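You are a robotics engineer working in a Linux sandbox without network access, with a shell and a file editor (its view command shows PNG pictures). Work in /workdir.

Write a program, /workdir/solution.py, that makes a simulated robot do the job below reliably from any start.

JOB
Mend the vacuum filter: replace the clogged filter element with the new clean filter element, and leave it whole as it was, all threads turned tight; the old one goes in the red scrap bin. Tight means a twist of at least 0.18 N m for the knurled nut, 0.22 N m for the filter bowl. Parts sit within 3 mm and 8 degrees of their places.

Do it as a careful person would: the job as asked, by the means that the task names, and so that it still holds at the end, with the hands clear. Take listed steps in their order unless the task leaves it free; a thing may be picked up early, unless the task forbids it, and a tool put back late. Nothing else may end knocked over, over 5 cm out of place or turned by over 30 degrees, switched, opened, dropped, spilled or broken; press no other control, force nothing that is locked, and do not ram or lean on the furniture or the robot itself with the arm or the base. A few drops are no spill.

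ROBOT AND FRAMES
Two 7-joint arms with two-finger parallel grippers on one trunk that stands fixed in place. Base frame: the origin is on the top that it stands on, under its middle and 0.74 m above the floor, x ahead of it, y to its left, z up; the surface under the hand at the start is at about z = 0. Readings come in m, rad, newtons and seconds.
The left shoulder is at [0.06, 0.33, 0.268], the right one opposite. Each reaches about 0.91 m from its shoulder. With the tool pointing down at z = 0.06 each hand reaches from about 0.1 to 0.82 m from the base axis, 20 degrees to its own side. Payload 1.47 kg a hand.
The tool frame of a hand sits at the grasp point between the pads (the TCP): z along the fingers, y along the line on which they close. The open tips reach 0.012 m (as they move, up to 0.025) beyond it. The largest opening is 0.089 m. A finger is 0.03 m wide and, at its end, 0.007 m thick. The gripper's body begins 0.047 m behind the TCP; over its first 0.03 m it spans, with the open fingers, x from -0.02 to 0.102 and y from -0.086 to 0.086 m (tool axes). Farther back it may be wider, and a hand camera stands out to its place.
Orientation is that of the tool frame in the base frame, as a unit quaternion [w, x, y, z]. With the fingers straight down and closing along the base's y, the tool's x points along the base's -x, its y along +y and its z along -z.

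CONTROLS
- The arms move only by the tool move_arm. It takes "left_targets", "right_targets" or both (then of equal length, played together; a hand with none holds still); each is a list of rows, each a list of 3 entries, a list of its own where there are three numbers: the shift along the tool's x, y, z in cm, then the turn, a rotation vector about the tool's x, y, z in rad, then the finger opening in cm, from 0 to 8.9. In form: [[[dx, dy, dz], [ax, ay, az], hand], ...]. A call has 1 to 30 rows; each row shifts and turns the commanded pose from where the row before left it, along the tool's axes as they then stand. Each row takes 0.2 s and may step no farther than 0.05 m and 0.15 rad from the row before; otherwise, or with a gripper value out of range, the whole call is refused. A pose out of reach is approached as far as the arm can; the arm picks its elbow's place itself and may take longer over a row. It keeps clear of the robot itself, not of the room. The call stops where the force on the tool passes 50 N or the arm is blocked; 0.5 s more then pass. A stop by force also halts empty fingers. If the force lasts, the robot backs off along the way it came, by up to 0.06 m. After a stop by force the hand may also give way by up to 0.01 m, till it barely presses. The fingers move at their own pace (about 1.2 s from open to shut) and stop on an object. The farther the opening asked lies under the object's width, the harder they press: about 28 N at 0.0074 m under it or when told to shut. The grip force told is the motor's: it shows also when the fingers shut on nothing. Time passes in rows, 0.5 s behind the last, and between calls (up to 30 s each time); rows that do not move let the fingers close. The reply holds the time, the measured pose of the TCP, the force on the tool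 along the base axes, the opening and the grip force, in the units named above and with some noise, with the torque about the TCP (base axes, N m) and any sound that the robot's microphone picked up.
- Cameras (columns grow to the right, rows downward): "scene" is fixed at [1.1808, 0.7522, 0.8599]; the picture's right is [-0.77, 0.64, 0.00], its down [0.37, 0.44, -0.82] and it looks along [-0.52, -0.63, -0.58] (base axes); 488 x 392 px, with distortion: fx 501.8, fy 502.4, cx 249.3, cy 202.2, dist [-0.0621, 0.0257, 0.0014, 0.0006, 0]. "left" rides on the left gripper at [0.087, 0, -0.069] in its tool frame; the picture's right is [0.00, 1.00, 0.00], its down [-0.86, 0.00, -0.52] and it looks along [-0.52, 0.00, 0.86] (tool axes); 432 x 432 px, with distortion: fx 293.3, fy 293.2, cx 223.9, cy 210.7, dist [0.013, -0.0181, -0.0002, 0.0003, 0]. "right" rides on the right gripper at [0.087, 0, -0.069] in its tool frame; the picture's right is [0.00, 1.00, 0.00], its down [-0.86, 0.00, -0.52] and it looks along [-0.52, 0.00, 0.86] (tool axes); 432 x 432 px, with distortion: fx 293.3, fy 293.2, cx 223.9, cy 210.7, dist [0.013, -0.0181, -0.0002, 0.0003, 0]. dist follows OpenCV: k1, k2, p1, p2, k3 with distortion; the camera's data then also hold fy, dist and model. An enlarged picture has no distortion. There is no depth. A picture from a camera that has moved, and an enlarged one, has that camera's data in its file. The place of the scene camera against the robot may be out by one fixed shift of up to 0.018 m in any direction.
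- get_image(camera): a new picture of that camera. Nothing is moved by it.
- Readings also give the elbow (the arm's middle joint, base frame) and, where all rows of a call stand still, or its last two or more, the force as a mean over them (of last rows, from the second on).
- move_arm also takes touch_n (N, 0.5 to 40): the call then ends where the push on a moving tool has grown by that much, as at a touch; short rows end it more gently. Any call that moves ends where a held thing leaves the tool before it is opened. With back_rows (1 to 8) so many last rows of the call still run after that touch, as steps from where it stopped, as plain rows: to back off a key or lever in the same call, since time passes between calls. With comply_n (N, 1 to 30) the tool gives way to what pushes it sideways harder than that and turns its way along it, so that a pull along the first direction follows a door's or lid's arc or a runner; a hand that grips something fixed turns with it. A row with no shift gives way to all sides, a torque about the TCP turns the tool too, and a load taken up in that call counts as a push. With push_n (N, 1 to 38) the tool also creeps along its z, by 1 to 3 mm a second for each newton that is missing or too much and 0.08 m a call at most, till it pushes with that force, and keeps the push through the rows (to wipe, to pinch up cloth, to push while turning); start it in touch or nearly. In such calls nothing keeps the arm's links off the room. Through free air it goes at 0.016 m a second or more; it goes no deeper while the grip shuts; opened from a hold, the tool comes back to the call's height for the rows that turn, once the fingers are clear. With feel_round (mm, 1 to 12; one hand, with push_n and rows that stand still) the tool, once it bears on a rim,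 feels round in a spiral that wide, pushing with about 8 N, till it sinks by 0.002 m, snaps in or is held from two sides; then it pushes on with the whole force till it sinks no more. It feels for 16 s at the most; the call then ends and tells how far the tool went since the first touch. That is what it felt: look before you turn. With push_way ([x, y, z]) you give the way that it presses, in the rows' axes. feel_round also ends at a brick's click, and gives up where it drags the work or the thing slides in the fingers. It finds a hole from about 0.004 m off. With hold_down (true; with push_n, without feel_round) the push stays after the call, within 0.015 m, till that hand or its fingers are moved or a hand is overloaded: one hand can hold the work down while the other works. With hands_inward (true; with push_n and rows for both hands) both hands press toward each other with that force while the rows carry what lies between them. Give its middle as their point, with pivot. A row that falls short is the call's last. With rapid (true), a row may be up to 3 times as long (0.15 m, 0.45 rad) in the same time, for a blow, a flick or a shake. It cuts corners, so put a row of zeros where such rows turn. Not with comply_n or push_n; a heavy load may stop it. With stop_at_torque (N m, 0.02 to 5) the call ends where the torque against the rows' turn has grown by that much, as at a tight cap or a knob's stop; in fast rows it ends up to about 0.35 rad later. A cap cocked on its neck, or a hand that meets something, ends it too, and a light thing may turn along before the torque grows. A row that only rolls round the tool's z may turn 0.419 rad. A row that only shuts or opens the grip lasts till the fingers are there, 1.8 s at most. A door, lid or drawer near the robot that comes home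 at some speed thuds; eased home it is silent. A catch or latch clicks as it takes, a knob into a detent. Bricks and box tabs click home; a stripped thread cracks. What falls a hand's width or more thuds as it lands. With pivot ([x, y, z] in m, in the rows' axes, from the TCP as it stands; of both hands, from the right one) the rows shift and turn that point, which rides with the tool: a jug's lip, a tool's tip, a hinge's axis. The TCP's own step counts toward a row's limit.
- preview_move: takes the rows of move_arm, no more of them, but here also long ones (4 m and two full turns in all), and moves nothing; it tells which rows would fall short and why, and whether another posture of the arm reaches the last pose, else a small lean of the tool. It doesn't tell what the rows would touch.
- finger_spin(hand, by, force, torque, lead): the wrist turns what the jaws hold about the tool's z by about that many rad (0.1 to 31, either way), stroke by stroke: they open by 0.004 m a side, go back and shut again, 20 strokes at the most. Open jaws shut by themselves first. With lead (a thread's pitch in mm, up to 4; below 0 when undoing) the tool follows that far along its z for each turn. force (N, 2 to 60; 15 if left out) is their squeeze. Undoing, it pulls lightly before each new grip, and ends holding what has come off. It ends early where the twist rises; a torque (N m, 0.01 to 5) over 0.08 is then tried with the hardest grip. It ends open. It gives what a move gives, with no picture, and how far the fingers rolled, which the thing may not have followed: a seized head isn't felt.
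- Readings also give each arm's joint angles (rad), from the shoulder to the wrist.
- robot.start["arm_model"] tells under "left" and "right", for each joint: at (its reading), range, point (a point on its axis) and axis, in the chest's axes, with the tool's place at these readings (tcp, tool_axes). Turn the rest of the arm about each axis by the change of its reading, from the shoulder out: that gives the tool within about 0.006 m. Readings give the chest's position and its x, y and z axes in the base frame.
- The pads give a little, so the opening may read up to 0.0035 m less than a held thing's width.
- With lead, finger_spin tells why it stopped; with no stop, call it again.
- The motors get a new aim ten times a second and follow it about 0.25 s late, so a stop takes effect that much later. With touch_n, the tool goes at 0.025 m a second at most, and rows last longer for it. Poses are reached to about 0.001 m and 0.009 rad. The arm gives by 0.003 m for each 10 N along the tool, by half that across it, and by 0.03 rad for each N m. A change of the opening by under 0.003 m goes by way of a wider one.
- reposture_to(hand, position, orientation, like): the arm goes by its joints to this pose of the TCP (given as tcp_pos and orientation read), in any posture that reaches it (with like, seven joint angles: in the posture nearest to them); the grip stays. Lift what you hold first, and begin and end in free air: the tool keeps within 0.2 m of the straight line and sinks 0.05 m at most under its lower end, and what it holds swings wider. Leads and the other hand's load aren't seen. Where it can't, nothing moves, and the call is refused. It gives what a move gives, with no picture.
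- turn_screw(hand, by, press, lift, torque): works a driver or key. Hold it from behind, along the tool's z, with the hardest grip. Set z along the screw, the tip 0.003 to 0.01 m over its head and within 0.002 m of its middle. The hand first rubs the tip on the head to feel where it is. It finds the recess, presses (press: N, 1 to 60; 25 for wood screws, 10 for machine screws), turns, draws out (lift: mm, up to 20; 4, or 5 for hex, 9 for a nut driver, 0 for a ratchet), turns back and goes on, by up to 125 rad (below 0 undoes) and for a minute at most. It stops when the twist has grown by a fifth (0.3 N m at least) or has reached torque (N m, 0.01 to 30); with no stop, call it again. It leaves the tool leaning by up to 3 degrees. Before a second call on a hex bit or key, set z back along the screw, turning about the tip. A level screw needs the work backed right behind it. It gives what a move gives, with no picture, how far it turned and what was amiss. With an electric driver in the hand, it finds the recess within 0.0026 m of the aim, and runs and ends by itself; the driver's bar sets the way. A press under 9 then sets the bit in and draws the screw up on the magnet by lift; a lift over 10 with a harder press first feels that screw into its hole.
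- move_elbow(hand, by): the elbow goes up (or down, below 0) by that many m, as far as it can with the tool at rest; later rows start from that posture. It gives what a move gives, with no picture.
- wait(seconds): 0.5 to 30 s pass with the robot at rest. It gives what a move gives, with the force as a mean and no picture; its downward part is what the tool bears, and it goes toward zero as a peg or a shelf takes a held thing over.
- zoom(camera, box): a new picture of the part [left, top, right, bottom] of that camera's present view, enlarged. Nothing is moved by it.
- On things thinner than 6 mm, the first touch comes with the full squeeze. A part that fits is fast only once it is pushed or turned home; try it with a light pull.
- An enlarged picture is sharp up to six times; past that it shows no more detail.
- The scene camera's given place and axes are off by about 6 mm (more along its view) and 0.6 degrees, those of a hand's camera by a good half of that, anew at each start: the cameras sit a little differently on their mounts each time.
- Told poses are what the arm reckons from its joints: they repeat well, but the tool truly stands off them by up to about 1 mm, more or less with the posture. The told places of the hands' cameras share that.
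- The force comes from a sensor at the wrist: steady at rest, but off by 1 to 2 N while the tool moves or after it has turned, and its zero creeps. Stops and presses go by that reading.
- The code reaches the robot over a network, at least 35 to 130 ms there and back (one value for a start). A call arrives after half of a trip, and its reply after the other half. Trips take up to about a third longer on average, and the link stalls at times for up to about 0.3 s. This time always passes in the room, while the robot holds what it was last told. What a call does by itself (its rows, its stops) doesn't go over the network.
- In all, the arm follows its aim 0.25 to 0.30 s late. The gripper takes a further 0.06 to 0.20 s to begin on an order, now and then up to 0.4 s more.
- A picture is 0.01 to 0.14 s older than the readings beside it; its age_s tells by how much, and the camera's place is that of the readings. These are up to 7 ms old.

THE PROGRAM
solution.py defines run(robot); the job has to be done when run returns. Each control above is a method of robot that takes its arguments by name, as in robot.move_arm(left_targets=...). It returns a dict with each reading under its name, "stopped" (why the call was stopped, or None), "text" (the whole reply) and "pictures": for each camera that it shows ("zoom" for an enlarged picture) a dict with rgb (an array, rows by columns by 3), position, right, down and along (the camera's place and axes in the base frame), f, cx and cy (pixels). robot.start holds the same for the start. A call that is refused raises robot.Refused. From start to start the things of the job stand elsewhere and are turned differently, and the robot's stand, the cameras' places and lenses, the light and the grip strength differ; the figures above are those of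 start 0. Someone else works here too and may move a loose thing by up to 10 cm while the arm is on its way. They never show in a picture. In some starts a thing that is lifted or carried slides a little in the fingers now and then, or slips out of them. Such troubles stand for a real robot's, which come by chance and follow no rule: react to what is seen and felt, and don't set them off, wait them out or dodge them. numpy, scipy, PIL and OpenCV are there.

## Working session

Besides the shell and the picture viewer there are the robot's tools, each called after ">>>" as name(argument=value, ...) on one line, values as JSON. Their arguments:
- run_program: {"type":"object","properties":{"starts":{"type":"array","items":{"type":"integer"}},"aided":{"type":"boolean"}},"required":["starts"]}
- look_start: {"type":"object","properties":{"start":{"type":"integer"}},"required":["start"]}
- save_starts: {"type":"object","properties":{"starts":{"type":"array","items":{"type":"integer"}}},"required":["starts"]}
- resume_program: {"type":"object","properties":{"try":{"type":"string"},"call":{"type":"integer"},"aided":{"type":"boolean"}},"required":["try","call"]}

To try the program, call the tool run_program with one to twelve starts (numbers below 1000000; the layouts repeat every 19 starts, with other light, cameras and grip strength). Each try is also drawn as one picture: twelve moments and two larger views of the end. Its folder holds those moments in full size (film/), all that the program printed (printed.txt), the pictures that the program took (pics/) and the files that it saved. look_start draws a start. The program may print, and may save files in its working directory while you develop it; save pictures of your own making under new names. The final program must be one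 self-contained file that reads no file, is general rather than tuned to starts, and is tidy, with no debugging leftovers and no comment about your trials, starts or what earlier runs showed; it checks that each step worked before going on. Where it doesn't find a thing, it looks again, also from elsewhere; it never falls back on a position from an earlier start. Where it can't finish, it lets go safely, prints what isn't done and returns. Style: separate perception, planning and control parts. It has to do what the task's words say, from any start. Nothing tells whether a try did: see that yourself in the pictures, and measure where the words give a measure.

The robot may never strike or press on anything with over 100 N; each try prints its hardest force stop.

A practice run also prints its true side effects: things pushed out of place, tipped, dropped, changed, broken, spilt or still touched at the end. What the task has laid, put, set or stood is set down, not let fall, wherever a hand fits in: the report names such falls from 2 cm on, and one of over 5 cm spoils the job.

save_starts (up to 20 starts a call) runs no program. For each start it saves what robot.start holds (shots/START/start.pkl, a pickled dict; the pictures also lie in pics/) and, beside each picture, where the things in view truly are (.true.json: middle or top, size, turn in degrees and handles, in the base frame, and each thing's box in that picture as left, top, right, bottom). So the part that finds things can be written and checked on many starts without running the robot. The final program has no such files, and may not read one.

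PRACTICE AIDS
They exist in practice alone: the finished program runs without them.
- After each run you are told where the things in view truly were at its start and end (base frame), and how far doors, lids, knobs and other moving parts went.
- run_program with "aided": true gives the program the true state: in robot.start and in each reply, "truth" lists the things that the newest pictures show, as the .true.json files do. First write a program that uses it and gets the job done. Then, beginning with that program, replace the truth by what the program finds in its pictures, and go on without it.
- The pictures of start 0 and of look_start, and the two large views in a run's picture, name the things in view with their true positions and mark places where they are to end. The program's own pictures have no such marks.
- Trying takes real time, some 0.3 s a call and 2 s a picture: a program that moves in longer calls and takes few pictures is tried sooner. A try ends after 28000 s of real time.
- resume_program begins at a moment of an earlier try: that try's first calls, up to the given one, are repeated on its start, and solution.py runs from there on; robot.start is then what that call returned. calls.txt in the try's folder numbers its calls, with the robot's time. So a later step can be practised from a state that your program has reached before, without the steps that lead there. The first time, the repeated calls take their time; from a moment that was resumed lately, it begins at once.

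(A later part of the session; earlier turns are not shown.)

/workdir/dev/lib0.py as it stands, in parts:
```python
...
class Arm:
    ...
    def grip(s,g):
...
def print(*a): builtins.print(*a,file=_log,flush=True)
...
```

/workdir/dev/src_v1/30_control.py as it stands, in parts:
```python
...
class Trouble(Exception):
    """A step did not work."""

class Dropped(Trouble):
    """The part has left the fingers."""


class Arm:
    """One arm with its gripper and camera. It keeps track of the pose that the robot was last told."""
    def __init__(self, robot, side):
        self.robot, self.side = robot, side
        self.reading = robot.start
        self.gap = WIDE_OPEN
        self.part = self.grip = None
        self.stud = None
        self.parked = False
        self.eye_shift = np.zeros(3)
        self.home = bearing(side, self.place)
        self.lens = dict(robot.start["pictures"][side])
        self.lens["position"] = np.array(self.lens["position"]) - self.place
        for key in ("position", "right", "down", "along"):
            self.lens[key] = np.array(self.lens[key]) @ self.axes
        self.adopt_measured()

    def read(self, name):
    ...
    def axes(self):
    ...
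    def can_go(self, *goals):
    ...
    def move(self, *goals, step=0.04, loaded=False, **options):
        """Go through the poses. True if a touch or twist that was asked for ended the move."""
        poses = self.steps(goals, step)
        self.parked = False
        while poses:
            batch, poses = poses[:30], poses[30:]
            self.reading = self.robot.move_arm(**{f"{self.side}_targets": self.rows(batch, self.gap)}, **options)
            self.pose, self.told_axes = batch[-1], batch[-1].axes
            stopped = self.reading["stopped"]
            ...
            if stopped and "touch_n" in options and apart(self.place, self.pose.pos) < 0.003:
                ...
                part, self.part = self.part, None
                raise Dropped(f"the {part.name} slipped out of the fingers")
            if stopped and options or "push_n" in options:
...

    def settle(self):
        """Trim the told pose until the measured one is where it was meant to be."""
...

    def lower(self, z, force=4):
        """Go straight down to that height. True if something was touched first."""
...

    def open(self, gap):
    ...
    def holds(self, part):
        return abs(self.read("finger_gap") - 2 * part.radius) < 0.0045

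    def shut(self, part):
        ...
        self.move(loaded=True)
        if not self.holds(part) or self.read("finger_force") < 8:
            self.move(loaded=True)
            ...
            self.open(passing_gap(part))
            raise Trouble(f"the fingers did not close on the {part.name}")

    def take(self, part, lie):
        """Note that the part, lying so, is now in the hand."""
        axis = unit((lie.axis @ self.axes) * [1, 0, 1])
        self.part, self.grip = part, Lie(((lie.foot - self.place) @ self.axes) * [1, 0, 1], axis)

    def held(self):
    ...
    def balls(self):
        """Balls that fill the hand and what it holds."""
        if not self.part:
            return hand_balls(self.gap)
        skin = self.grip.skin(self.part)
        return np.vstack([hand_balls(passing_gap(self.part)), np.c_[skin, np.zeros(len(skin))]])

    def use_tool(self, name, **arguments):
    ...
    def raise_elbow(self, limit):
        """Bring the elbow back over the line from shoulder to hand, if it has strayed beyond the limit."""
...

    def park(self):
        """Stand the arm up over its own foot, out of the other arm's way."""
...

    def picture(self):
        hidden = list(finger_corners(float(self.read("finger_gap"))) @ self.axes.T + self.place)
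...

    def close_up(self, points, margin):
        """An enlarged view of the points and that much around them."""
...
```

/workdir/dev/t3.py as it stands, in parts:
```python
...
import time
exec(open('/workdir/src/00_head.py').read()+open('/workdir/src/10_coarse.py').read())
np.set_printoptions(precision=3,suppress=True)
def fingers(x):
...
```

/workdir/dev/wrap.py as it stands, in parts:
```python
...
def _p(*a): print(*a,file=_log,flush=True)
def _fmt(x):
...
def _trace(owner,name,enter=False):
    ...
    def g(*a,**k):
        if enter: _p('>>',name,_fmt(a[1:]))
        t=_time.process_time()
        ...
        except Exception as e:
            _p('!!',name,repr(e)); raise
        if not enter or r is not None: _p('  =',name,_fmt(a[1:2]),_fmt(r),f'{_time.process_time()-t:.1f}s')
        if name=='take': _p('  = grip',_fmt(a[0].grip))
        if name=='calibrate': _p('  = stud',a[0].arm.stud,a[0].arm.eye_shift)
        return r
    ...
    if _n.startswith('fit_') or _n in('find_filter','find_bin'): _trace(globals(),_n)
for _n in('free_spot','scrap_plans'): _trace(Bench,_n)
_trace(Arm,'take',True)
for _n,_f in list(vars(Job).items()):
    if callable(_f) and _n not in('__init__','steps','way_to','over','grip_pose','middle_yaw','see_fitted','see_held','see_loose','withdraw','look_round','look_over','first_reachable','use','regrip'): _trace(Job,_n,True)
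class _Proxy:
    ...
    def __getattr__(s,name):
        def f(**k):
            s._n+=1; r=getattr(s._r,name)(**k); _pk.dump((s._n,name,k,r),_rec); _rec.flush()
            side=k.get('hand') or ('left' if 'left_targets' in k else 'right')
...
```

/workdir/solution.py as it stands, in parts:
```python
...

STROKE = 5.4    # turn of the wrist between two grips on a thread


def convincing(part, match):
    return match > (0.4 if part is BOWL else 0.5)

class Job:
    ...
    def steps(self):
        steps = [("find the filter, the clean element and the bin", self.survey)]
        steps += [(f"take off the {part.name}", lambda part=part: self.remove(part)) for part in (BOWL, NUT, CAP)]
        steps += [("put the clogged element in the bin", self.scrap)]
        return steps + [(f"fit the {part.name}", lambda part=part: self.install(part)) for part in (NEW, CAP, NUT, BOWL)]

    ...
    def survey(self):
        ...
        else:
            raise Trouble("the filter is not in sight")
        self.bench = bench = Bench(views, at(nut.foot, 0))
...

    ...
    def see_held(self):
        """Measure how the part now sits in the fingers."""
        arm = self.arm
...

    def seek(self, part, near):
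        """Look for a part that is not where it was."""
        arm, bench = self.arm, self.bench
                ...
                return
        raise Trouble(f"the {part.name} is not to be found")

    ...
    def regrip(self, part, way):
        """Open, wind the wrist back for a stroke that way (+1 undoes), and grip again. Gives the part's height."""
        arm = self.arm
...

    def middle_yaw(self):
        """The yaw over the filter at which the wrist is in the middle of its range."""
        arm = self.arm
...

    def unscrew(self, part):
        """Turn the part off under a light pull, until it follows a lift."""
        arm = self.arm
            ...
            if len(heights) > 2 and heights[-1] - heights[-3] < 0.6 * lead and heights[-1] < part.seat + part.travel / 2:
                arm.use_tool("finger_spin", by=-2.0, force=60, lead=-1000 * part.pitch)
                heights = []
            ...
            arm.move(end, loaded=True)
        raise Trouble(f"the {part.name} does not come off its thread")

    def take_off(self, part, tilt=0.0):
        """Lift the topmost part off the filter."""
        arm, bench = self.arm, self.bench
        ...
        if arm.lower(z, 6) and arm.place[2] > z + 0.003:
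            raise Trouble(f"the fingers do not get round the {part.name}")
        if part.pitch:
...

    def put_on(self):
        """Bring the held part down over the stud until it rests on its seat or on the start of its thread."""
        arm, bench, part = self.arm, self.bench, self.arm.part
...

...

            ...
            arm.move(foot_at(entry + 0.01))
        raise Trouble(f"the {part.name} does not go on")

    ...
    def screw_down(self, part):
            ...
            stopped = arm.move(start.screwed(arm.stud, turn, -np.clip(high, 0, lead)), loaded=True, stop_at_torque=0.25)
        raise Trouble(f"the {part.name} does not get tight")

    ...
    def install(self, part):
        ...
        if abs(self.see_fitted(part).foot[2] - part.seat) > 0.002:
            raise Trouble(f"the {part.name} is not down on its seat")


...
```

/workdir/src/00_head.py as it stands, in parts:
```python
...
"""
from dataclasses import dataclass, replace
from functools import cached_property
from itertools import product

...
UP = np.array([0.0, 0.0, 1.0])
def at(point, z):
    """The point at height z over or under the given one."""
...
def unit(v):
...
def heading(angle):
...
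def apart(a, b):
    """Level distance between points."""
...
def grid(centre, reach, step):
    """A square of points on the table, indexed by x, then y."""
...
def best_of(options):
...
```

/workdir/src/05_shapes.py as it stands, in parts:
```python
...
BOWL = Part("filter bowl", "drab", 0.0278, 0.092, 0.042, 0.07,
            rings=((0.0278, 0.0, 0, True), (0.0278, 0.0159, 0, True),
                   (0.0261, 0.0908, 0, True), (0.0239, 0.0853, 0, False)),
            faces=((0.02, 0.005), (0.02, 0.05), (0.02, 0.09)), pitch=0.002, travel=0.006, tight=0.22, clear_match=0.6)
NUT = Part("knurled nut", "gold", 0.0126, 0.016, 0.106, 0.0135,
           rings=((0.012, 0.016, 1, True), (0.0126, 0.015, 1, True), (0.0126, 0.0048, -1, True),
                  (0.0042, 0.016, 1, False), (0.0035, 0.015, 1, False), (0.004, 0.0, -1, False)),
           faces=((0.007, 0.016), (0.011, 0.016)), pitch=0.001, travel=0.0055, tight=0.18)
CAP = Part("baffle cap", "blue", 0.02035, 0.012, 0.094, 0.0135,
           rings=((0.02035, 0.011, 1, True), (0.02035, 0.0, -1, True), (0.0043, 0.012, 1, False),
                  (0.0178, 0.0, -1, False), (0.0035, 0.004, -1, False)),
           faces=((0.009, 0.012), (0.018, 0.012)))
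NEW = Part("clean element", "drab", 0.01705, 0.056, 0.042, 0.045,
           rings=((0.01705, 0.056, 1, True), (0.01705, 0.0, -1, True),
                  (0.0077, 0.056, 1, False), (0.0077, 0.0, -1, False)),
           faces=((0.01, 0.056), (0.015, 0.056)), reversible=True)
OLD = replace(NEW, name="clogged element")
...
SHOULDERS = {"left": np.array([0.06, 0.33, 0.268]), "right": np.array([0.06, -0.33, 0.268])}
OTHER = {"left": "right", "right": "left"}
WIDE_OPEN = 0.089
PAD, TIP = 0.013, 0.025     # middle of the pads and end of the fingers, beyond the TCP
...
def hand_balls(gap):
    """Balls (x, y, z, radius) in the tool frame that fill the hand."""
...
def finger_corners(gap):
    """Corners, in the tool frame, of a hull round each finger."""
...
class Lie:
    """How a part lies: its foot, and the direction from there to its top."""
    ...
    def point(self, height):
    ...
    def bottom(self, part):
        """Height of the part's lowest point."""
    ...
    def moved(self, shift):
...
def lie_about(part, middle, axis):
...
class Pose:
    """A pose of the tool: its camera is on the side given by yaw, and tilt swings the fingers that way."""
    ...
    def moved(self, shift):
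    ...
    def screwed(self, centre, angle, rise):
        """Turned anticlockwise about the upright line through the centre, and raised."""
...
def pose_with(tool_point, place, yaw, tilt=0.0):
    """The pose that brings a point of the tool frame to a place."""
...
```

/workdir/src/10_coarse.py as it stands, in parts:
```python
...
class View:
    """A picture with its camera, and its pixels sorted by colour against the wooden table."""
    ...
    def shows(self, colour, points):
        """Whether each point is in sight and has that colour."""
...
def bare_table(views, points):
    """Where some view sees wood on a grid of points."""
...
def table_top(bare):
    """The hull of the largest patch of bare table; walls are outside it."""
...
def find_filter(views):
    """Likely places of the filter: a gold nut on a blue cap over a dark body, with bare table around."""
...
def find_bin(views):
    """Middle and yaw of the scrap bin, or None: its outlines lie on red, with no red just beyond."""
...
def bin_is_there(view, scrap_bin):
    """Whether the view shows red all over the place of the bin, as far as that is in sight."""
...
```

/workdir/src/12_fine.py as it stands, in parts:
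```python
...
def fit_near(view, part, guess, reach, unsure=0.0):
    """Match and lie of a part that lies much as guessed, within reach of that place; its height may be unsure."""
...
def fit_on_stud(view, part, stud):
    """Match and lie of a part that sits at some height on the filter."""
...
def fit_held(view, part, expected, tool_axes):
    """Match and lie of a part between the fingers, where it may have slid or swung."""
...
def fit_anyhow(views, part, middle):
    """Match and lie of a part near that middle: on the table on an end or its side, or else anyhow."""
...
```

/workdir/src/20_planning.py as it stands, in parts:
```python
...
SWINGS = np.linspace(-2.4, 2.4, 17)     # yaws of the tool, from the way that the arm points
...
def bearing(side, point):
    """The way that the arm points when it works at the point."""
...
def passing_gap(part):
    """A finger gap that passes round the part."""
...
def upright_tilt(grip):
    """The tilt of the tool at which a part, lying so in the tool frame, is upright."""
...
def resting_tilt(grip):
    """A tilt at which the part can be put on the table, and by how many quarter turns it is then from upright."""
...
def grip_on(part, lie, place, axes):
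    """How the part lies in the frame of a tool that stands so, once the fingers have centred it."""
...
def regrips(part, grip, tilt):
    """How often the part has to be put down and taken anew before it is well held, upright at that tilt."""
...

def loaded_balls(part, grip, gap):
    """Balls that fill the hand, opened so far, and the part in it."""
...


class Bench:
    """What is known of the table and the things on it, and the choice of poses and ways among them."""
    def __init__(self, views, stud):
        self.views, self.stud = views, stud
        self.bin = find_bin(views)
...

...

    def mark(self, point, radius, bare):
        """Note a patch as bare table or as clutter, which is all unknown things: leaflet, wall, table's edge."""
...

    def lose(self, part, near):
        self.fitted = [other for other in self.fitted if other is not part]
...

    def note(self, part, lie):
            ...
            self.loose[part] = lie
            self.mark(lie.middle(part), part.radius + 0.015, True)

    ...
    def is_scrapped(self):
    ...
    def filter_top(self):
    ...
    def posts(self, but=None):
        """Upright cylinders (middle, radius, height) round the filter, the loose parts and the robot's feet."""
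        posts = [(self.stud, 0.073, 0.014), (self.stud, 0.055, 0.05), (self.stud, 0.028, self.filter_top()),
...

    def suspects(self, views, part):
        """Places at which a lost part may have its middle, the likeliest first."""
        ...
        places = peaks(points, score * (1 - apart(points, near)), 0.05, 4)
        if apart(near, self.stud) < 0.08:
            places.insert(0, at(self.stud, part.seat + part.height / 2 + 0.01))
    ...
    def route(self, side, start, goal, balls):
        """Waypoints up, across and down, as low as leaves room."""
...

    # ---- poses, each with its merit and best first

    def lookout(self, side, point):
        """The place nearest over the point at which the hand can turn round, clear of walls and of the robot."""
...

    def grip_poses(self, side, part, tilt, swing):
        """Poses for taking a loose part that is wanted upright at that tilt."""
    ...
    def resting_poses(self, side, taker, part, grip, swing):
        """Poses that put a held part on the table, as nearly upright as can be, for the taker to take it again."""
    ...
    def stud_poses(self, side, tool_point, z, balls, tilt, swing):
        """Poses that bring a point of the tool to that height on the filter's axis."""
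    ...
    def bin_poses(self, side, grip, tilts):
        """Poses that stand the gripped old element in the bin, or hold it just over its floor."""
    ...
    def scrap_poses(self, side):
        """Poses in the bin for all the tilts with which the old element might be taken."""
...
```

```bash
cd /workdir && python3 - <<'E'
p='src/30_control.py'; s=open(p).read()
s=s.replace('''class Dropped(Trouble):
    """The part has left the fingers."""
''','''class Lost(Trouble):
    """A part is not where it was thought to be."""

    def __init__(self, part, how):
        super().__init__(f"the {part.name} {how}")
        self.part = part
''')
s=s.replace("        self.stud = None\n","")
s=s.replace('''                raise Dropped(f"the {part.name} slipped out of the fingers")''','''                raise Lost(part, "slipped out of the fingers")''')
s=s.replace('''            raise Trouble(f"the fingers did not close on the {part.name}")''','''            raise Lost(part, "is not between the fingers")''')
s=s.replace('''        axis = unit((lie.axis @ self.axes) * [1, 0, 1])
        self.part, self.grip = part, Lie(((lie.foot - self.place) @ self.axes) * [1, 0, 1], axis)
''','''        self.part, self.grip = part, grip_on(part, lie, self.place, self.axes)
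''')
s=s.replace('''        if not self.part:
            return hand_balls(self.gap)
        skin = self.grip.skin(self.part)
        return np.vstack([hand_balls(passing_gap(self.part)), np.c_[skin, np.zeros(len(skin))]])
''','''        return loaded_balls(self.part, self.grip, passing_gap(self.part)) if self.part else hand_balls(self.gap)
''')
a=s.index("    def park(self):"); b=s.index("    def picture(self):")
s=s[:a]+'''    def home_pose(self, out, z):
        return Pose(at(SHOULDERS[self.side] + out * heading(self.home), z), self.home)

    def park(self):
        """Stand the arm up over its own foot, out of the other arm's way."""
        self.move(self.home_pose(0.3, 0.57), self.home_pose(0.22, 0.63), step=0.048)
        self.parked = True

    def would_see(self, pose, point):
        lens = View(self.lens, hidden=finger_corners(WIDE_OPEN))
        return lens.shows("any", (grid(point, 0.03, 0.03) + point[2] * UP - pose.pos) @ pose.axes).all()

'''+s[b:]
a=s.index("    def settle(self):"); b=s.index("    def lower(self")
s=s[:a]+s[b:]
open(p,'w').write(s)
E
cat > src/40_job.py <<'E'


STROKE = 5.4    # turn of the wrist between two grips on a thread


def convincing(part, match):
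    return match > 0.63 * part.clear_match


class Job:
    """The steps of the repair. The main arm does them; the other helps where that one cannot reach."""

    def __init__(self, robot):
        self.arms = {side: Arm(robot, side) for side in SHOULDERS}
        self.troubles = Trouble, robot.Refused
        self.arm = self.main = self.bench = None
        self.balked = []

    # ---- getting about

    def use(self, side):
        """Work with that arm from now on, while the other stands clear."""
        other = self.arms[OTHER[side]]
        if other is self.arm:
            self.travel(other.home_pose(0.36, 0.33))
        if not other.parked:
            other.park()
        self.arm = self.arms[side]
        return self.arm

    def way_to(self, goal):
        return self.bench.route(self.arm.side, self.arm.pose, goal, self.arm.balls())

    def travel(self, goal):
        self.arm.move(*self.way_to(goal), step=0.03 if self.arm.part else 0.045)
        self.arm.raise_elbow(0.05)

    def over(self, pose):
        """The pose raised until hand and load are above the loose things and, if near it, above the filter."""
        balls, bench = self.arm.balls(), self.bench
        height = bench.filter_top() + 0.014 if apart(pose.pos, bench.stud) < 0.07 else 0.1
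        return pose.at(max(pose.pos[2], height - (balls[:, :3] @ pose.axes[2] - balls[:, 3]).min()))

    def withdraw(self):
        if self.over(self.arm.pose).pos[2] > self.arm.pose.pos[2]:
            self.arm.move(self.over(self.arm.pose), step=0.025)

    def reachable(self, options):
        """The best of the options that the arm can get to and has not been balked at, or None."""
        for merit, pose in options[:100]:
            balked = any(apart(pose.pos, old.pos) < 0.02 and np.allclose(pose.axes, old.axes, atol=0.4) for old in self.balked)
            if not balked and self.arm.can_go(*self.way_to(self.over(pose)), pose):
                return merit, pose
        return None

    def approach(self, options, what):
        """Go over the best reachable pose, and give that pose."""
        option = self.reachable(options)
        if not option:
            self.balked = []
            raise Trouble(f"{what} is out of reach")
        self.travel(self.over(option[1]))
        return option[1]

    # ---- finding things

    def turn_round(self, place, swings=(-2.1, 0.0, 2.1)):
        """Stop at the place with each of the swings in turn."""
        arm = self.arm
        if not arm.part:
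            arm.gap = WIDE_OPEN
        for swing in sorted(swings, reverse=bool(arm.swing > 0)):
            self.travel(Pose(place, bearing(arm.side, place) + swing))
            yield arm

    def look_over(self, point):
        return [arm.picture() for arm in self.turn_round(self.bench.lookout(self.arm.side, point))]

    def look_about(self, point):
        """Sets of wide views: twice from over the point, then from places round it."""
        places = [self.bench.lookout(self.arm.side, point)] * 2
        for way in heading(np.arange(6) * np.pi / 3):
            place = self.bench.lookout(self.arm.side, point + 0.25 * way)
            if apart(places, place).min() > 0.12:
                places.append(place)
        return map(self.look_over, places)

    def survey(self):
        """Find the filter and the bin, and choose the main arm."""
        if self.arm:
            self.travel(self.arm.home_pose(0.36, 0.33))
        views = []
        for arm in [self.arm] if self.arm else self.arms.values():
            start = arm.pose
            for swing in np.copysign(2.1, arm.swing) * np.array([1, 0, -1]):
                arm.move(replace(start, yaw=bearing(arm.side, start.pos) + swing))
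                views.append(arm.picture())
        views += self.bench.views if self.bench else []
        for stud in find_filter(views) or [np.array([0.45, 0.0, 0.0])]:
            self.bench = Bench(views, stud)
            self.main = self.bench.handiest_side()
            self.use(self.main)
            views += self.look_over(stud)
            foot = at(min(find_filter(views[-3:]) or [stud], key=lambda place: apart(place, stud)), NUT.seat)
            match, nut = fit_near(self.arm.close_up(Lie(foot, UP).skin(NUT), 0.025), NUT, Lie(foot, UP), 0.02, 0.007)
            if match > 0.35:
                self.bench = Bench(views, at(nut.foot, 0))
                if self.calibrate():
                    break
        else:
            raise Trouble("the filter is not in sight")
        if not self.bench.bin:
            self.bench = Bench(views + self.seek_bin(self.bench.stud), self.bench.stud)
        self.bench.lose(NEW, self.bench.stud)

    def calibrate(self):
        """Look at the nut from all sides: that gives the filter's axis, and how the camera sits on the hand."""
        bench = self.bench
        guess, rows, seen = Lie(at(bench.stud, NUT.seat), UP), [], []
        for swings in ((-2.1, 0.0, 2.1), (-2.6, -1.0, 1.0)):
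            for arm in self.turn_round(at(bench.stud, bench.filter_top() + 0.03), swings):
                match, lie = fit_near(arm.close_up(guess.skin(NUT), 0.02), NUT, guess, 0.02, 0.007)
                if match > 0.45:
                    rows.append(np.c_[np.eye(3)[:, :2], -arm.axes])
                    seen.append(lie.foot - NUT.seat * UP)
            for chosen in combinations(range(len(seen)), 3):
                left, right = np.vstack([rows[i] for i in chosen]), np.concatenate([seen[i] for i in chosen])
                answer, _, _, spread = np.linalg.lstsq(left, right, rcond=None)
                if abs(left @ answer - right).max() < 0.0012 and spread.min() > 1:
                    bench.stud, arm.eye_shift = at(answer, 0), arm.eye_shift + answer[2:]
                    return True
        return False

    def seek_bin(self, near):
        """Find the bin anew. Gives the views that show it."""
        for views in self.look_about(near):
            found = find_bin(views)
            if found:
                self.bench.put_bin(found, views)
                return views
        raise Trouble("the scrap bin is not in sight")

    def examine(self, part, middle):
        """Look from three sides at a place where the part may be. Gives the best match and lie."""
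        arm, bench = self.arm, self.bench
        place = bench.lookout(arm.side, middle)
        poses = {swing: Pose(place, bearing(arm.side, place) + swing) for swing in SWINGS[1:-1]}
        swings = [swing for swing, pose in poses.items() if arm.would_see(pose, middle)]
        if not swings:
            return 0.0, None
        low = min(middle[2] + 0.16, place[2])
        room = min(bench.room(arm.side, pose.at(low), hand_balls(WIDE_OPEN)) for pose in poses.values())
        if apart(place, middle) < 0.02 and room > 0.008:
            place = at(place, low)
        views = [arm.close_up(middle[None], 0.02 + np.hypot(part.radius, 0.7 * part.height))
                 for arm in self.turn_round(place, {swings[0], swings[len(swings) // 2], swings[-1]})]
        return fit_anyhow(views, part, middle)

    def locate(self, part, hints=()):
        """Find a lost part: at the hinted places, else wherever a look about suggests."""
        bench = self.bench
        self.use(self.main)
        for places in chain([hints], (bench.suspects(views, part) for views in self.look_about(bench.lost[part]))):
            fits = [(0.0, None)]
            for place in places:
                fits.append(self.examine(part, place))
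                if fits[-1][0] > 0.9 * part.clear_match:
                    break
            match, lie = best_of(fits)
            if convincing(part, match):
                bench.note(part, lie)
                return
        raise Trouble(f"the {part.name} is not to be found")

    def find_spare(self):
        if NEW in self.bench.lost:
            self.locate(NEW, self.bench.suspects(self.bench.views, NEW))

    def see_fitted(self, part, expected):
        """Height of the part's foot on the filter; the expected one if the picture does not tell."""
        stud = self.bench.stud
        match, lie = fit_on_stud(self.arm.close_up(Lie(at(stud, part.seat + 0.004), UP).skin(part), 0.01), part, stud)
        return lie.foot[2] if convincing(part, match) else expected

    def see_loose(self, part, reach):
        """Measure the part where it is thought to lie. Gives how far it is from there."""
        old = self.bench.loose[part]
        raised = old.bottom(part) > 0.001
        unsure = 0.007 if raised or self.arm.side != self.main else 0.0
        match, lie = fit_near(self.arm.close_up(old.skin(part), reach + 0.004), part, old, reach, unsure)
        if not convincing(part, match):
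            raise Lost(part, "is not where it was")
        shift = (lie.middle(part) - old.middle(part)) * [1, 1, raised]
        self.bench.loose[part] = old.moved(shift)
        return shift

    def see_held(self):
        """Measure how the part now sits in the fingers."""
        arm = self.arm
        if arm.side == self.main:
            match, lie = fit_held(arm.close_up(arm.held().skin(arm.part), 0.01), arm.part, arm.held(), arm.axes)
            if convincing(arm.part, match):
                arm.take(arm.part, lie)

    # ---- on the table

    def pick_up(self, part, taker, tilt):
        """Take a loose part, with the taker's hand if that reaches it."""
        bench = self.bench
        for side in (taker, OTHER[taker]):
            options = bench.grip_poses(side, part, tilt if side == taker else 0.0, 2.4 if part.pitch else self.arms[side].swing)
            option = options and self.use(side) and self.reachable(options)
            if option:
                break
        arm = self.arm
        arm.gap = passing_gap(part) + (0.008 if side != self.main else 0.0)
        pose = self.approach([option] if option else [], f"the {part.name}")
        pose = pose.moved(self.see_loose(part, 0.02))
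        arm.move(pose.at(arm.pose.pos[2]))
        touched = arm.lower(pose.pos[2]) and arm.place[2] > pose.pos[2] + 0.002 + 0.1 * part.height
        pose = pose.moved(self.see_loose(part, 0.006))
        if touched:
            self.balked.append(pose)
            raise Trouble(f"the fingers do not get round the {part.name}")
        if np.linalg.norm(pose.pos - arm.place) > 0.001:
            arm.move(arm.pose.moved(pose.pos - arm.place), step=0.005, touch_n=4)
        arm.shut(part)
        arm.take(part, bench.loose.pop(part))
        self.withdraw()

    def set_down(self, pose, gap):
        """Lower the held part until it touches, and let go."""
        arm, part = self.arm, self.arm.part
        arm.lower(arm.pose.pos[2] - arm.held().bottom(part) - 0.005, 3)
        lie = arm.held()
        if lie.bottom(part) > 0.02:
            self.balked.append(pose)
            raise Trouble(f"something is in the way of the {part.name}")
        self.bench.note(part, rested(part, lie))
        arm.open(gap)
        self.withdraw()

    def put_aside(self, taker):
        """Put the held part on a free spot of the table, as nearly upright as the grip allows."""
        arm, part = self.arm, self.arm.part
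        pose = self.approach(self.bench.resting_poses(arm.side, taker, part, arm.grip, arm.swing), "every free spot")
        self.see_held()
        tilt, _ = resting_tilt(arm.grip)
        if 0.05 < abs(tilt - pose.tilt) < 0.5:
            arm.move(pose_with(arm.grip.middle(part), arm.held().middle(part), pose.yaw, tilt))
        self.set_down(pose, passing_gap(part))

    def fetch(self, part, side, tilt):
        """Get the part into that hand, upright at that tilt, by way of the table as often as it takes."""
        for _ in range(6):
            if not self.arm.part:
                self.pick_up(part, side, tilt)
            if self.arm.side == side and not regrips(part, self.arm.grip, tilt):
                return
            self.put_aside(side)
            middle = self.bench.loose[part].middle(part)
            self.bench.lose(part, middle)
            self.locate(part, [middle])
        raise Trouble(f"the {part.name} cannot be got upright")

    def plan_scrapping(self):
        """The arm that takes the old element to the bin, and the tilt that it needs there."""
        plans = []
        for side in (self.main, OTHER[self.main]):
            options = self.bench.scrap_poses(side)
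            if options and not (plans and plans[0][0] > min(options[0][0] - 0.003, 0.003)):
                option = self.use(side) and self.reachable(options)
                plans += [(option[0], (side, option[1].tilt))] if option else []
        if not plans:
            self.balked = []
            raise Trouble("the scrap bin is out of reach")
        return best_of(plans)[1]

    def put_in_bin(self):
        arm, bench = self.arm, self.bench
        option = self.reachable(bench.bin_poses(arm.side, arm.grip, upright_tilt(arm.grip) + np.array([0, -0.12, 0.12])))
        if not option:
            self.put_aside(self.main)
            raise Trouble("the scrap bin is out of reach")
        self.travel(self.over(option[1]))
        if not bin_is_there(arm.picture(), bench.bin):
            expected = bench.bin[0]
            self.seek_bin(expected)
            if apart(expected, bench.bin[0]) > 0.015:
                raise Trouble("the scrap bin has been moved")
            self.travel(self.over(option[1]))
        self.see_held()
        self.set_down(option[1], 2 * OLD.radius + 0.01)

    # ---- on the filter

    def grip_pose(self, part, foot_z, yaw, tilt=0.0):
        return pose_with(PAD * UP, at(self.bench.stud, foot_z + part.hold), yaw, tilt)

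    def middle_yaw(self):
        """The yaw over the filter at which the wrist is in the middle of its range."""
        arm = self.arm
        return bearing(arm.side, self.bench.stud) + arm.swing - 1.06 * arm.wrist

    def regrip(self, part, way, expected):
        """Open, wind the wrist back for a stroke that way (+1 undoes), and grip again. Gives the part's height."""
        arm = self.arm
        if arm.gap < 2 * part.radius:
            arm.open(2 * part.radius + 0.011)
        arm.raise_elbow(0.11)
        arm.move(Pose(at(self.bench.stud, arm.pose.pos[2]), self.middle_yaw() - way * STROKE / 2))
        foot_z = self.see_fitted(part, expected)
        pose = self.grip_pose(part, foot_z, arm.pose.yaw)
        if abs(pose.pos[2] - arm.pose.pos[2]) > 0.0012:
            arm.move(pose)
        arm.shut(part)
        return foot_z

    def unscrew(self, part, foot_z):
        """Turn the part off under a light pull, until it follows a lift."""
        arm, stud = self.arm, self.bench.stud
        lead = part.pitch * STROKE / (2 * np.pi)
        heights = []
        for _ in range(16):
            heights.append(self.regrip(part, 1, foot_z))
            if len(heights) > 2 and heights[-1] - heights[-3] < 0.6 * lead and heights[-1] < part.seat + part.travel / 2:
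                arm.use_tool("finger_spin", by=-2.0, force=60, lead=-1000 * part.pitch)
                heights = []
                continue
            start, foot_z = arm.pose, heights[-1] + lead
            slow = [start.screwed(stud, turn, 0) for turn in np.arange(0.06, 0.5, 0.06)] if len(heights) == 1 else []
            end = start.screwed(stud, STROKE, lead)
            arm.move(*slow, (slow or [start])[-1].moved(0.0015 * UP), end.moved(0.0015 * UP), loaded=True)
            if foot_z > part.seat + 0.7 * part.travel:
                if not arm.move(end.moved(0.0065 * UP), step=0.0025, touch_n=4, loaded=True):
                    arm.take(part, Lie(at(arm.place, arm.place[2] - start.pos[2] + heights[-1]), UP))
                    return
            arm.move(end, loaded=True)
        raise Trouble(f"the {part.name} does not come off its thread")

    def take_off(self, part, tilt=0.0):
        """Lift the topmost part off the filter."""
        arm, bench = self.use(self.main), self.bench
        arm.gap = passing_gap(part)
        pose = self.approach(bench.stud_poses(arm.side, PAD * UP, part.seat + part.hold, arm.balls(), tilt,
                                              -2.4 if part.pitch else arm.swing), "the filter")
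        foot_z = self.see_fitted(part, part.seat)
        z = pose.pos[2] + foot_z - part.seat
        if arm.lower(z, 6) and arm.place[2] > z + 0.003:
            raise Lost(part, "is in the way of the fingers")
        if part.pitch:
            self.unscrew(part, foot_z)
        else:
            arm.shut(part)
            arm.take(part, Lie(at(bench.stud, foot_z), UP))
        bench.fitted.remove(part)
        self.withdraw()

    def put_on(self):
        """Bring the held part down over the stud until it rests on its seat or on the start of its thread."""
        arm, bench, part = self.arm, self.bench, self.arm.part
        entry, rest = bench.filter_top(), part.seat + part.travel
        yaw = self.approach(bench.stud_poses(arm.side, arm.grip.foot, rest, arm.balls(), upright_tilt(arm.grip),
                                             2.4 if part.pitch else arm.swing), "the filter").yaw
        self.see_held()
        if regrips(part, arm.grip, 0.0):
            raise Trouble(f"the {part.name} has slid in the fingers")
        arm.move(pose_with(arm.grip.foot, at(bench.stud, entry + 0.006), yaw, upright_tilt(arm.grip)))
        arm.lower(arm.pose.pos[2] - (entry - rest) - 0.012, 3 if part.pitch else 7)
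        if arm.held().foot[2] > rest + 0.0012:
            self.see_held()
        if arm.held().foot[2] > rest + 0.0012 and apart(arm.held().foot, bench.stud) < 0.003:
            arm.move(push_n=8, feel_round=4, loaded=True)
            self.see_held()
        if arm.held().foot[2] > rest + 0.0015:
            raise Trouble(f"the {part.name} does not go on")
        bench.fitted.append(part)
        arm.part = None

    def wind_up(self, part):
        """Turn on in small steps from a fresh grip. True if the part bears well over the twist asked for."""
        arm = self.arm
        rest, twists = arm.read("torque")[2], []
        for _ in range(14):
            arm.move(arm.pose.screwed(self.bench.stud, -0.1, 0), loaded=True)
            twists.append(arm.read("torque")[2] - rest)
            if twists[-1] > 2 * part.tight or len(twists) > 3 and min(twists[-4:]) > 1.3 * part.tight:
                return True
            if len(twists) > 3 and max(twists[-4:]) < 0.8 * part.tight:
                return False
        arm.use_tool("finger_spin", by=2.0, force=60, torque=1.5 * part.tight, lead=1000 * part.pitch)
        return "torque asked for" in (arm.reading["stopped"] or "")

    def screw_down(self, part):
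        """Turn the gripped part down its thread until it is seated and tight."""
        arm, stud = self.arm, self.bench.stud
        lead, high = part.pitch / (2 * np.pi), part.travel
        start = arm.pose.moved(-0.0004 * UP)
        for _ in range(14):
            turn = self.middle_yaw() - STROKE / 2 - start.yaw
            shares = np.linspace(0, 1, int(abs(turn) / (0.14 if start.tilt else 0.41)) + 2)
            stopped = arm.move(*(start.screwed(stud, s * turn, s * np.clip(-high, lead * turn, 0)) for s in shares),
                               loaded=True, stop_at_torque=0.25)
            high = self.regrip(part, -1, part.seat + high + lead * (arm.pose.yaw - start.yaw)) - part.seat
            if stopped and high > 0.0025:
                raise Trouble(f"the {part.name} binds above its seat")
            if (stopped or high < 0.0002) and self.wind_up(part):
                return
            start = arm.pose
        raise Trouble(f"the {part.name} does not get tight")

    # ---- whole steps; each can be taken up again after a trouble

    def remove(self, part):
        if part in self.bench.fitted:
            self.take_off(part)
        elif part in self.bench.loose and apart(self.bench.loose[part].middle(part), self.bench.stud) < 0.09:
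            self.pick_up(part, self.main, 0.0)
        if self.arm.part:
            self.put_aside(self.main)

    def scrap(self):
        if self.bench.is_scrapped():
            return
        if not self.arm.part:
            side, tilt = self.plan_scrapping()
            if OLD in self.bench.fitted:
                self.take_off(OLD, tilt if side == self.main else 0.0)
            self.fetch(OLD, side, tilt)
        self.put_in_bin()

    def install(self, part):
        if part in self.bench.fitted:
            self.take_off(part)
        self.fetch(part, self.main, 0.0)
        self.put_on()
        if part.pitch:
            self.screw_down(part)
        self.arm.open(passing_gap(part))
        self.withdraw()
        if self.see_fitted(part, part.seat if part.pitch else np.inf) > part.seat + 0.002:
            raise Lost(part, "is not down on its seat")

    def let_go(self):
        """Get the hand clear; fingers that hold no loose part open first."""
        arm = self.arm
        if not arm.part and arm.read("finger_force") > 3:
            arm.open(min(float(arm.read("finger_gap")) + 0.015, WIDE_OPEN))
        self.withdraw()

    def stand_clear(self):
        if self.arm.part:
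            self.put_aside(self.arm.side)
        self.travel(Pose(self.bench.lookout(self.arm.side, self.arm.place), self.arm.pose.yaw))

    def steps(self):
        return [("find the filter and the scrap bin", self.survey), ("find the clean element", self.find_spare),
                *((f"take off the {part.name}", partial(self.remove, part)) for part in (BOWL, NUT, CAP)),
                ("put the clogged element in the bin", self.scrap),
                *((f"fit the {part.name}", partial(self.install, part)) for part in (NEW, CAP, NUT, BOWL)),
                ("take the hand away", self.stand_clear)]

    def attempt(self, step):
        """Do a step. After a trouble, get clear, find what was lost and take the step up again."""
        for tries in count(1):
            try:
                if tries > 1 and self.arm:
                    self.let_go()
                    for part in list(self.bench.lost):
                        self.locate(part)
                return step()
            except self.troubles as trouble:
                if isinstance(trouble, Lost):
                    self.bench.lose(trouble.part, self.arm.place)
                if tries == 8:
                    raise

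    def give_up(self):
        """Put down what is held, on a free spot or else just where the hand is, and get clear."""
        with suppress(*self.troubles):
            self.let_go()
            self.stand_clear()
        if self.arm.part:
            with suppress(*self.troubles):
                self.arm.lower(0.0, 3)
                self.arm.open(passing_gap(self.arm.part))
                self.withdraw()


def run(robot):
    job = Job(robot)
    steps = job.steps()
    for done, (_, step) in enumerate(steps):
        try:
            job.attempt(step)
        except job.troubles as trouble:
            if job.arm:
                job.give_up()
            print(f"Stopped because {trouble}. Not done: {'; '.join(name for name, _ in steps[done:])}.")
            return
    print("The element is changed, nut and bowl are tight, and the old element is in the bin.")
E
python3 - <<'E'
p='/workdir/src/00_head.py'; s=open(p).read()
s=s.replace("from dataclasses","from contextlib import suppress\nfrom dataclasses").replace("import cached_property","import cached_property, partial").replace("import product","import chain, combinations, product")
open(p,'w').write(s)
p='/workdir/src/40_job.py'; s=open(p).read()
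s=s.replace("for tries in count(1):","for tries in range(1, TRIES + 1):").replace("if tries == 8:","if tries == TRIES:").replace("on a thread\n\n\ndef conv","on a thread\nTRIES = 8       # at one step\n\n\ndef conv")
open(p,'w').write(s)
p='/workdir/src/20_planning.py'; s=open(p).read()
a=s.index("        self.views, self.stud = views, stud"); b=s.index("    def mark(self")
s=s[:a]+'''        self.views, self.stud, self.bin = views, stud, None
        self.fitted = [OLD, CAP, NUT, BOWL]
        self.loose, self.lost = {}, {}
        self.cells = grid((0.35, 0.0), 0.8, 0.005)
        self.bare = bare_table(views, self.cells)
        self.mark(apart(self.cells, stud) < 0.08)
        scrap_bin = find_bin(views)
        if scrap_bin:
            self.put_bin(scrap_bin, views)
        self.inland = 0.005 * ndimage.distance_transform_edt(table_top(self.bare))

    # ---- what is where

'''+s[b:]
a=s.index("    def mark(self"); b=s.index("    def lose(self")
s=s[:a]+'''    def mark(self, known):
        """Note cells as known. What is neither that nor bare table counts as clutter: leaflet, wall, table's edge."""
        self.bare |= known | ndimage.binary_closing(self.bare | known, np.ones((4, 4)))
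        self.clutter = 0.005 * (ndimage.distance_transform_edt(self.bare) - ndimage.distance_transform_edt(~self.bare))

    def put_bin(self, scrap_bin, views):
        self.bin = scrap_bin
        from_bin, red = self.from_bin(self.cells), np.any([view.shows("red", self.cells) for view in views], 0)
        self.mark((from_bin < 0.02) | (from_bin < 0.1) & red)

'''+s[b:]
s=s.replace("self.mark(lie.middle(part), part.radius + 0.015, True)","self.mark(apart(self.cells, lie.middle(part)) < part.radius + 0.015)")
s=s.replace("        if apart(near, self.stud) < 0.08:","        if apart(near, self.stud) < 0.08 and BOWL not in self.fitted:")
s=s.replace('''    # ---- poses, each with its merit and best first

''','''    def handiest_side(self):
        things = np.array([self.stud, self.stud, self.bin[0] if self.bin else self.stud])
        return min(SHOULDERS, key=lambda side: ((apart(things, SHOULDERS[side]) - 0.43) ** 4).sum())

''')
s=s.replace("    def grip_poses(self","    # ---- poses, each with its merit and best first\n\n    def grip_poses(self")
s=s.replace('''def loaded_balls(''','''def rested(part, lie):
    """How a part comes to rest on the table when it is let go so, just over it."""
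    axis = np.sign(lie.axis[2]) * UP if abs(lie.axis[2]) > 0.7 else unit(at(lie.axis, 0))
    lie = lie_about(part, lie.middle(part), axis)
    return lie.moved(-lie.bottom(part) * UP)


def loaded_balls(''')
open(p,'w').write(s)
p='/workdir/dev/wrap.py'; s=open(p).read()
s=s.replace("a[0].arm.stud","a[0].bench.stud").replace("('free_spot','scrap_plans')","('suspects',)")
s=s.replace("'first_reachable',","'turn_round','look_about','approach','travel','let_go','attempt',").replace("if enter: _p('>>',name,_fmt(a[1:]))","if enter and name!='reachable': _p('>>',name,_fmt(a[1:]))").replace("_p('  =',name,_fmt(a[1:2]),","_p('  =',name,_fmt(a[1][:1] if name=='reachable' else a[1:2]),")
s=s.replace("_p('!!',name,repr(e)); raise","if not hasattr(e,'_s'): _p('!!',name,repr(e)); print('!!',name,repr(e)); e._s=1\n            raise")
s=s.replace("s._n+=1; r=getattr(s._r,name)(**k); _pk","s._n+=1\n            try: r=getattr(s._r,name)(**k)\n            except s.Refused as e: _pk.dump((s._n,name,k,str(e)),_rec); _p('   ',s._n,name,'REFUSED',e); raise\n            _pk")
open(p,'w').write(s)
E
dev/build.sh wrap; cat dev/data.py; sed -n 1,30p dev/t8.py
```

```text
1545 solution.py
import pickle,glob,numpy as np,cv2,sys
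sys.path.insert(0,'/workdir/dev')
from mont import *
FS=sorted(glob.glob('/workdir/runs/01[23]_*/data.pkl'),key=lambda f:int(f.split('start')[1].split('/')[0])%19)
def sn(f): return int(f.split('start')[1].split('/')[0])
def load(n): return pickle.load(open([f for f in FS if sn(f)==n][0],'rb'))
from data import *
import time
exec(''.join(open(f).read() for f in sorted(glob.glob('/workdir/src/*.py'))))
np.set_printoptions(precision=3,suppress=True)
def V(x): return View(x['pic'],0,finger_corners(float(x['gap']))@x['R'].T+x['p'])
if __name__=='__main__':
  ims=[]
  for f in FS:
    d=pickle.load(open(f,'rb')); D=d['D']
    T={t['name']:t for x in D[::-1] for t in x['truth'] if 'centre' in t}
    vs=[V(D[i]) for i in (0,2,4,5,7,9,10,11,13)]
    F=at(T['filter bowl']['centre'],0); b=Bench(vs,F); b.bin=find_bin(vs)
    P=grid(F,.5,.005); S=find_loose(vs,NEW,P)*(apart(P,F)>.06); c=peaks(P,S,0,3)
    sc=lambda p:round(float(S[apart(P,p)<1e-6][0]),2)
    b.loose[NEW]=Lie(c[0],UP); b.map_clutter(vs)
    things=np.array([F,F,b.bin[0]]); main=min(SHOULDERS, key=lambda side: ((apart(things, SHOULDERS[side]) - 0.43) ** 4).sum())
    for p in (BOWL,NUT,CAP): b.fitted.remove(p); b.loose[p]=Lie(b.free_spot(p,[main]),UP)
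    t=time.time(); pl=b.scrap_plans()
    print(sn(f),f"E err {apart(c[0],T['clean filter element']['centre'])*1e3:.0f} {[sc(p) for p in c]}",main,[(round(float(m),4),s,t) for m,s,t in pl],f'{time.time()-t:.1f}s')
    P=grid((.4,0),.6,.005); im=np.dstack([np.clip(b.clearance(P+.005*UP)*2000+60,0,255)*(b.clearance(P+.005*UP)>0)]*3).astype(np.uint8)
    for p,col in((BOWL,(0,255,255)),(NUT,(255,200,0)),(CAP,(0,0,255)),(NEW,(255,0,255))): im[apart(P,b.loose[p].foot)<p.radius]=col
    im=im[::-1,::-1].copy(); cv2.putText(im,str(sn(f))+main,(2,12),0,.4,(0,255,0)); ims.append(im)
  save('/workdir/dev/m.png',mont(ims,7))
```

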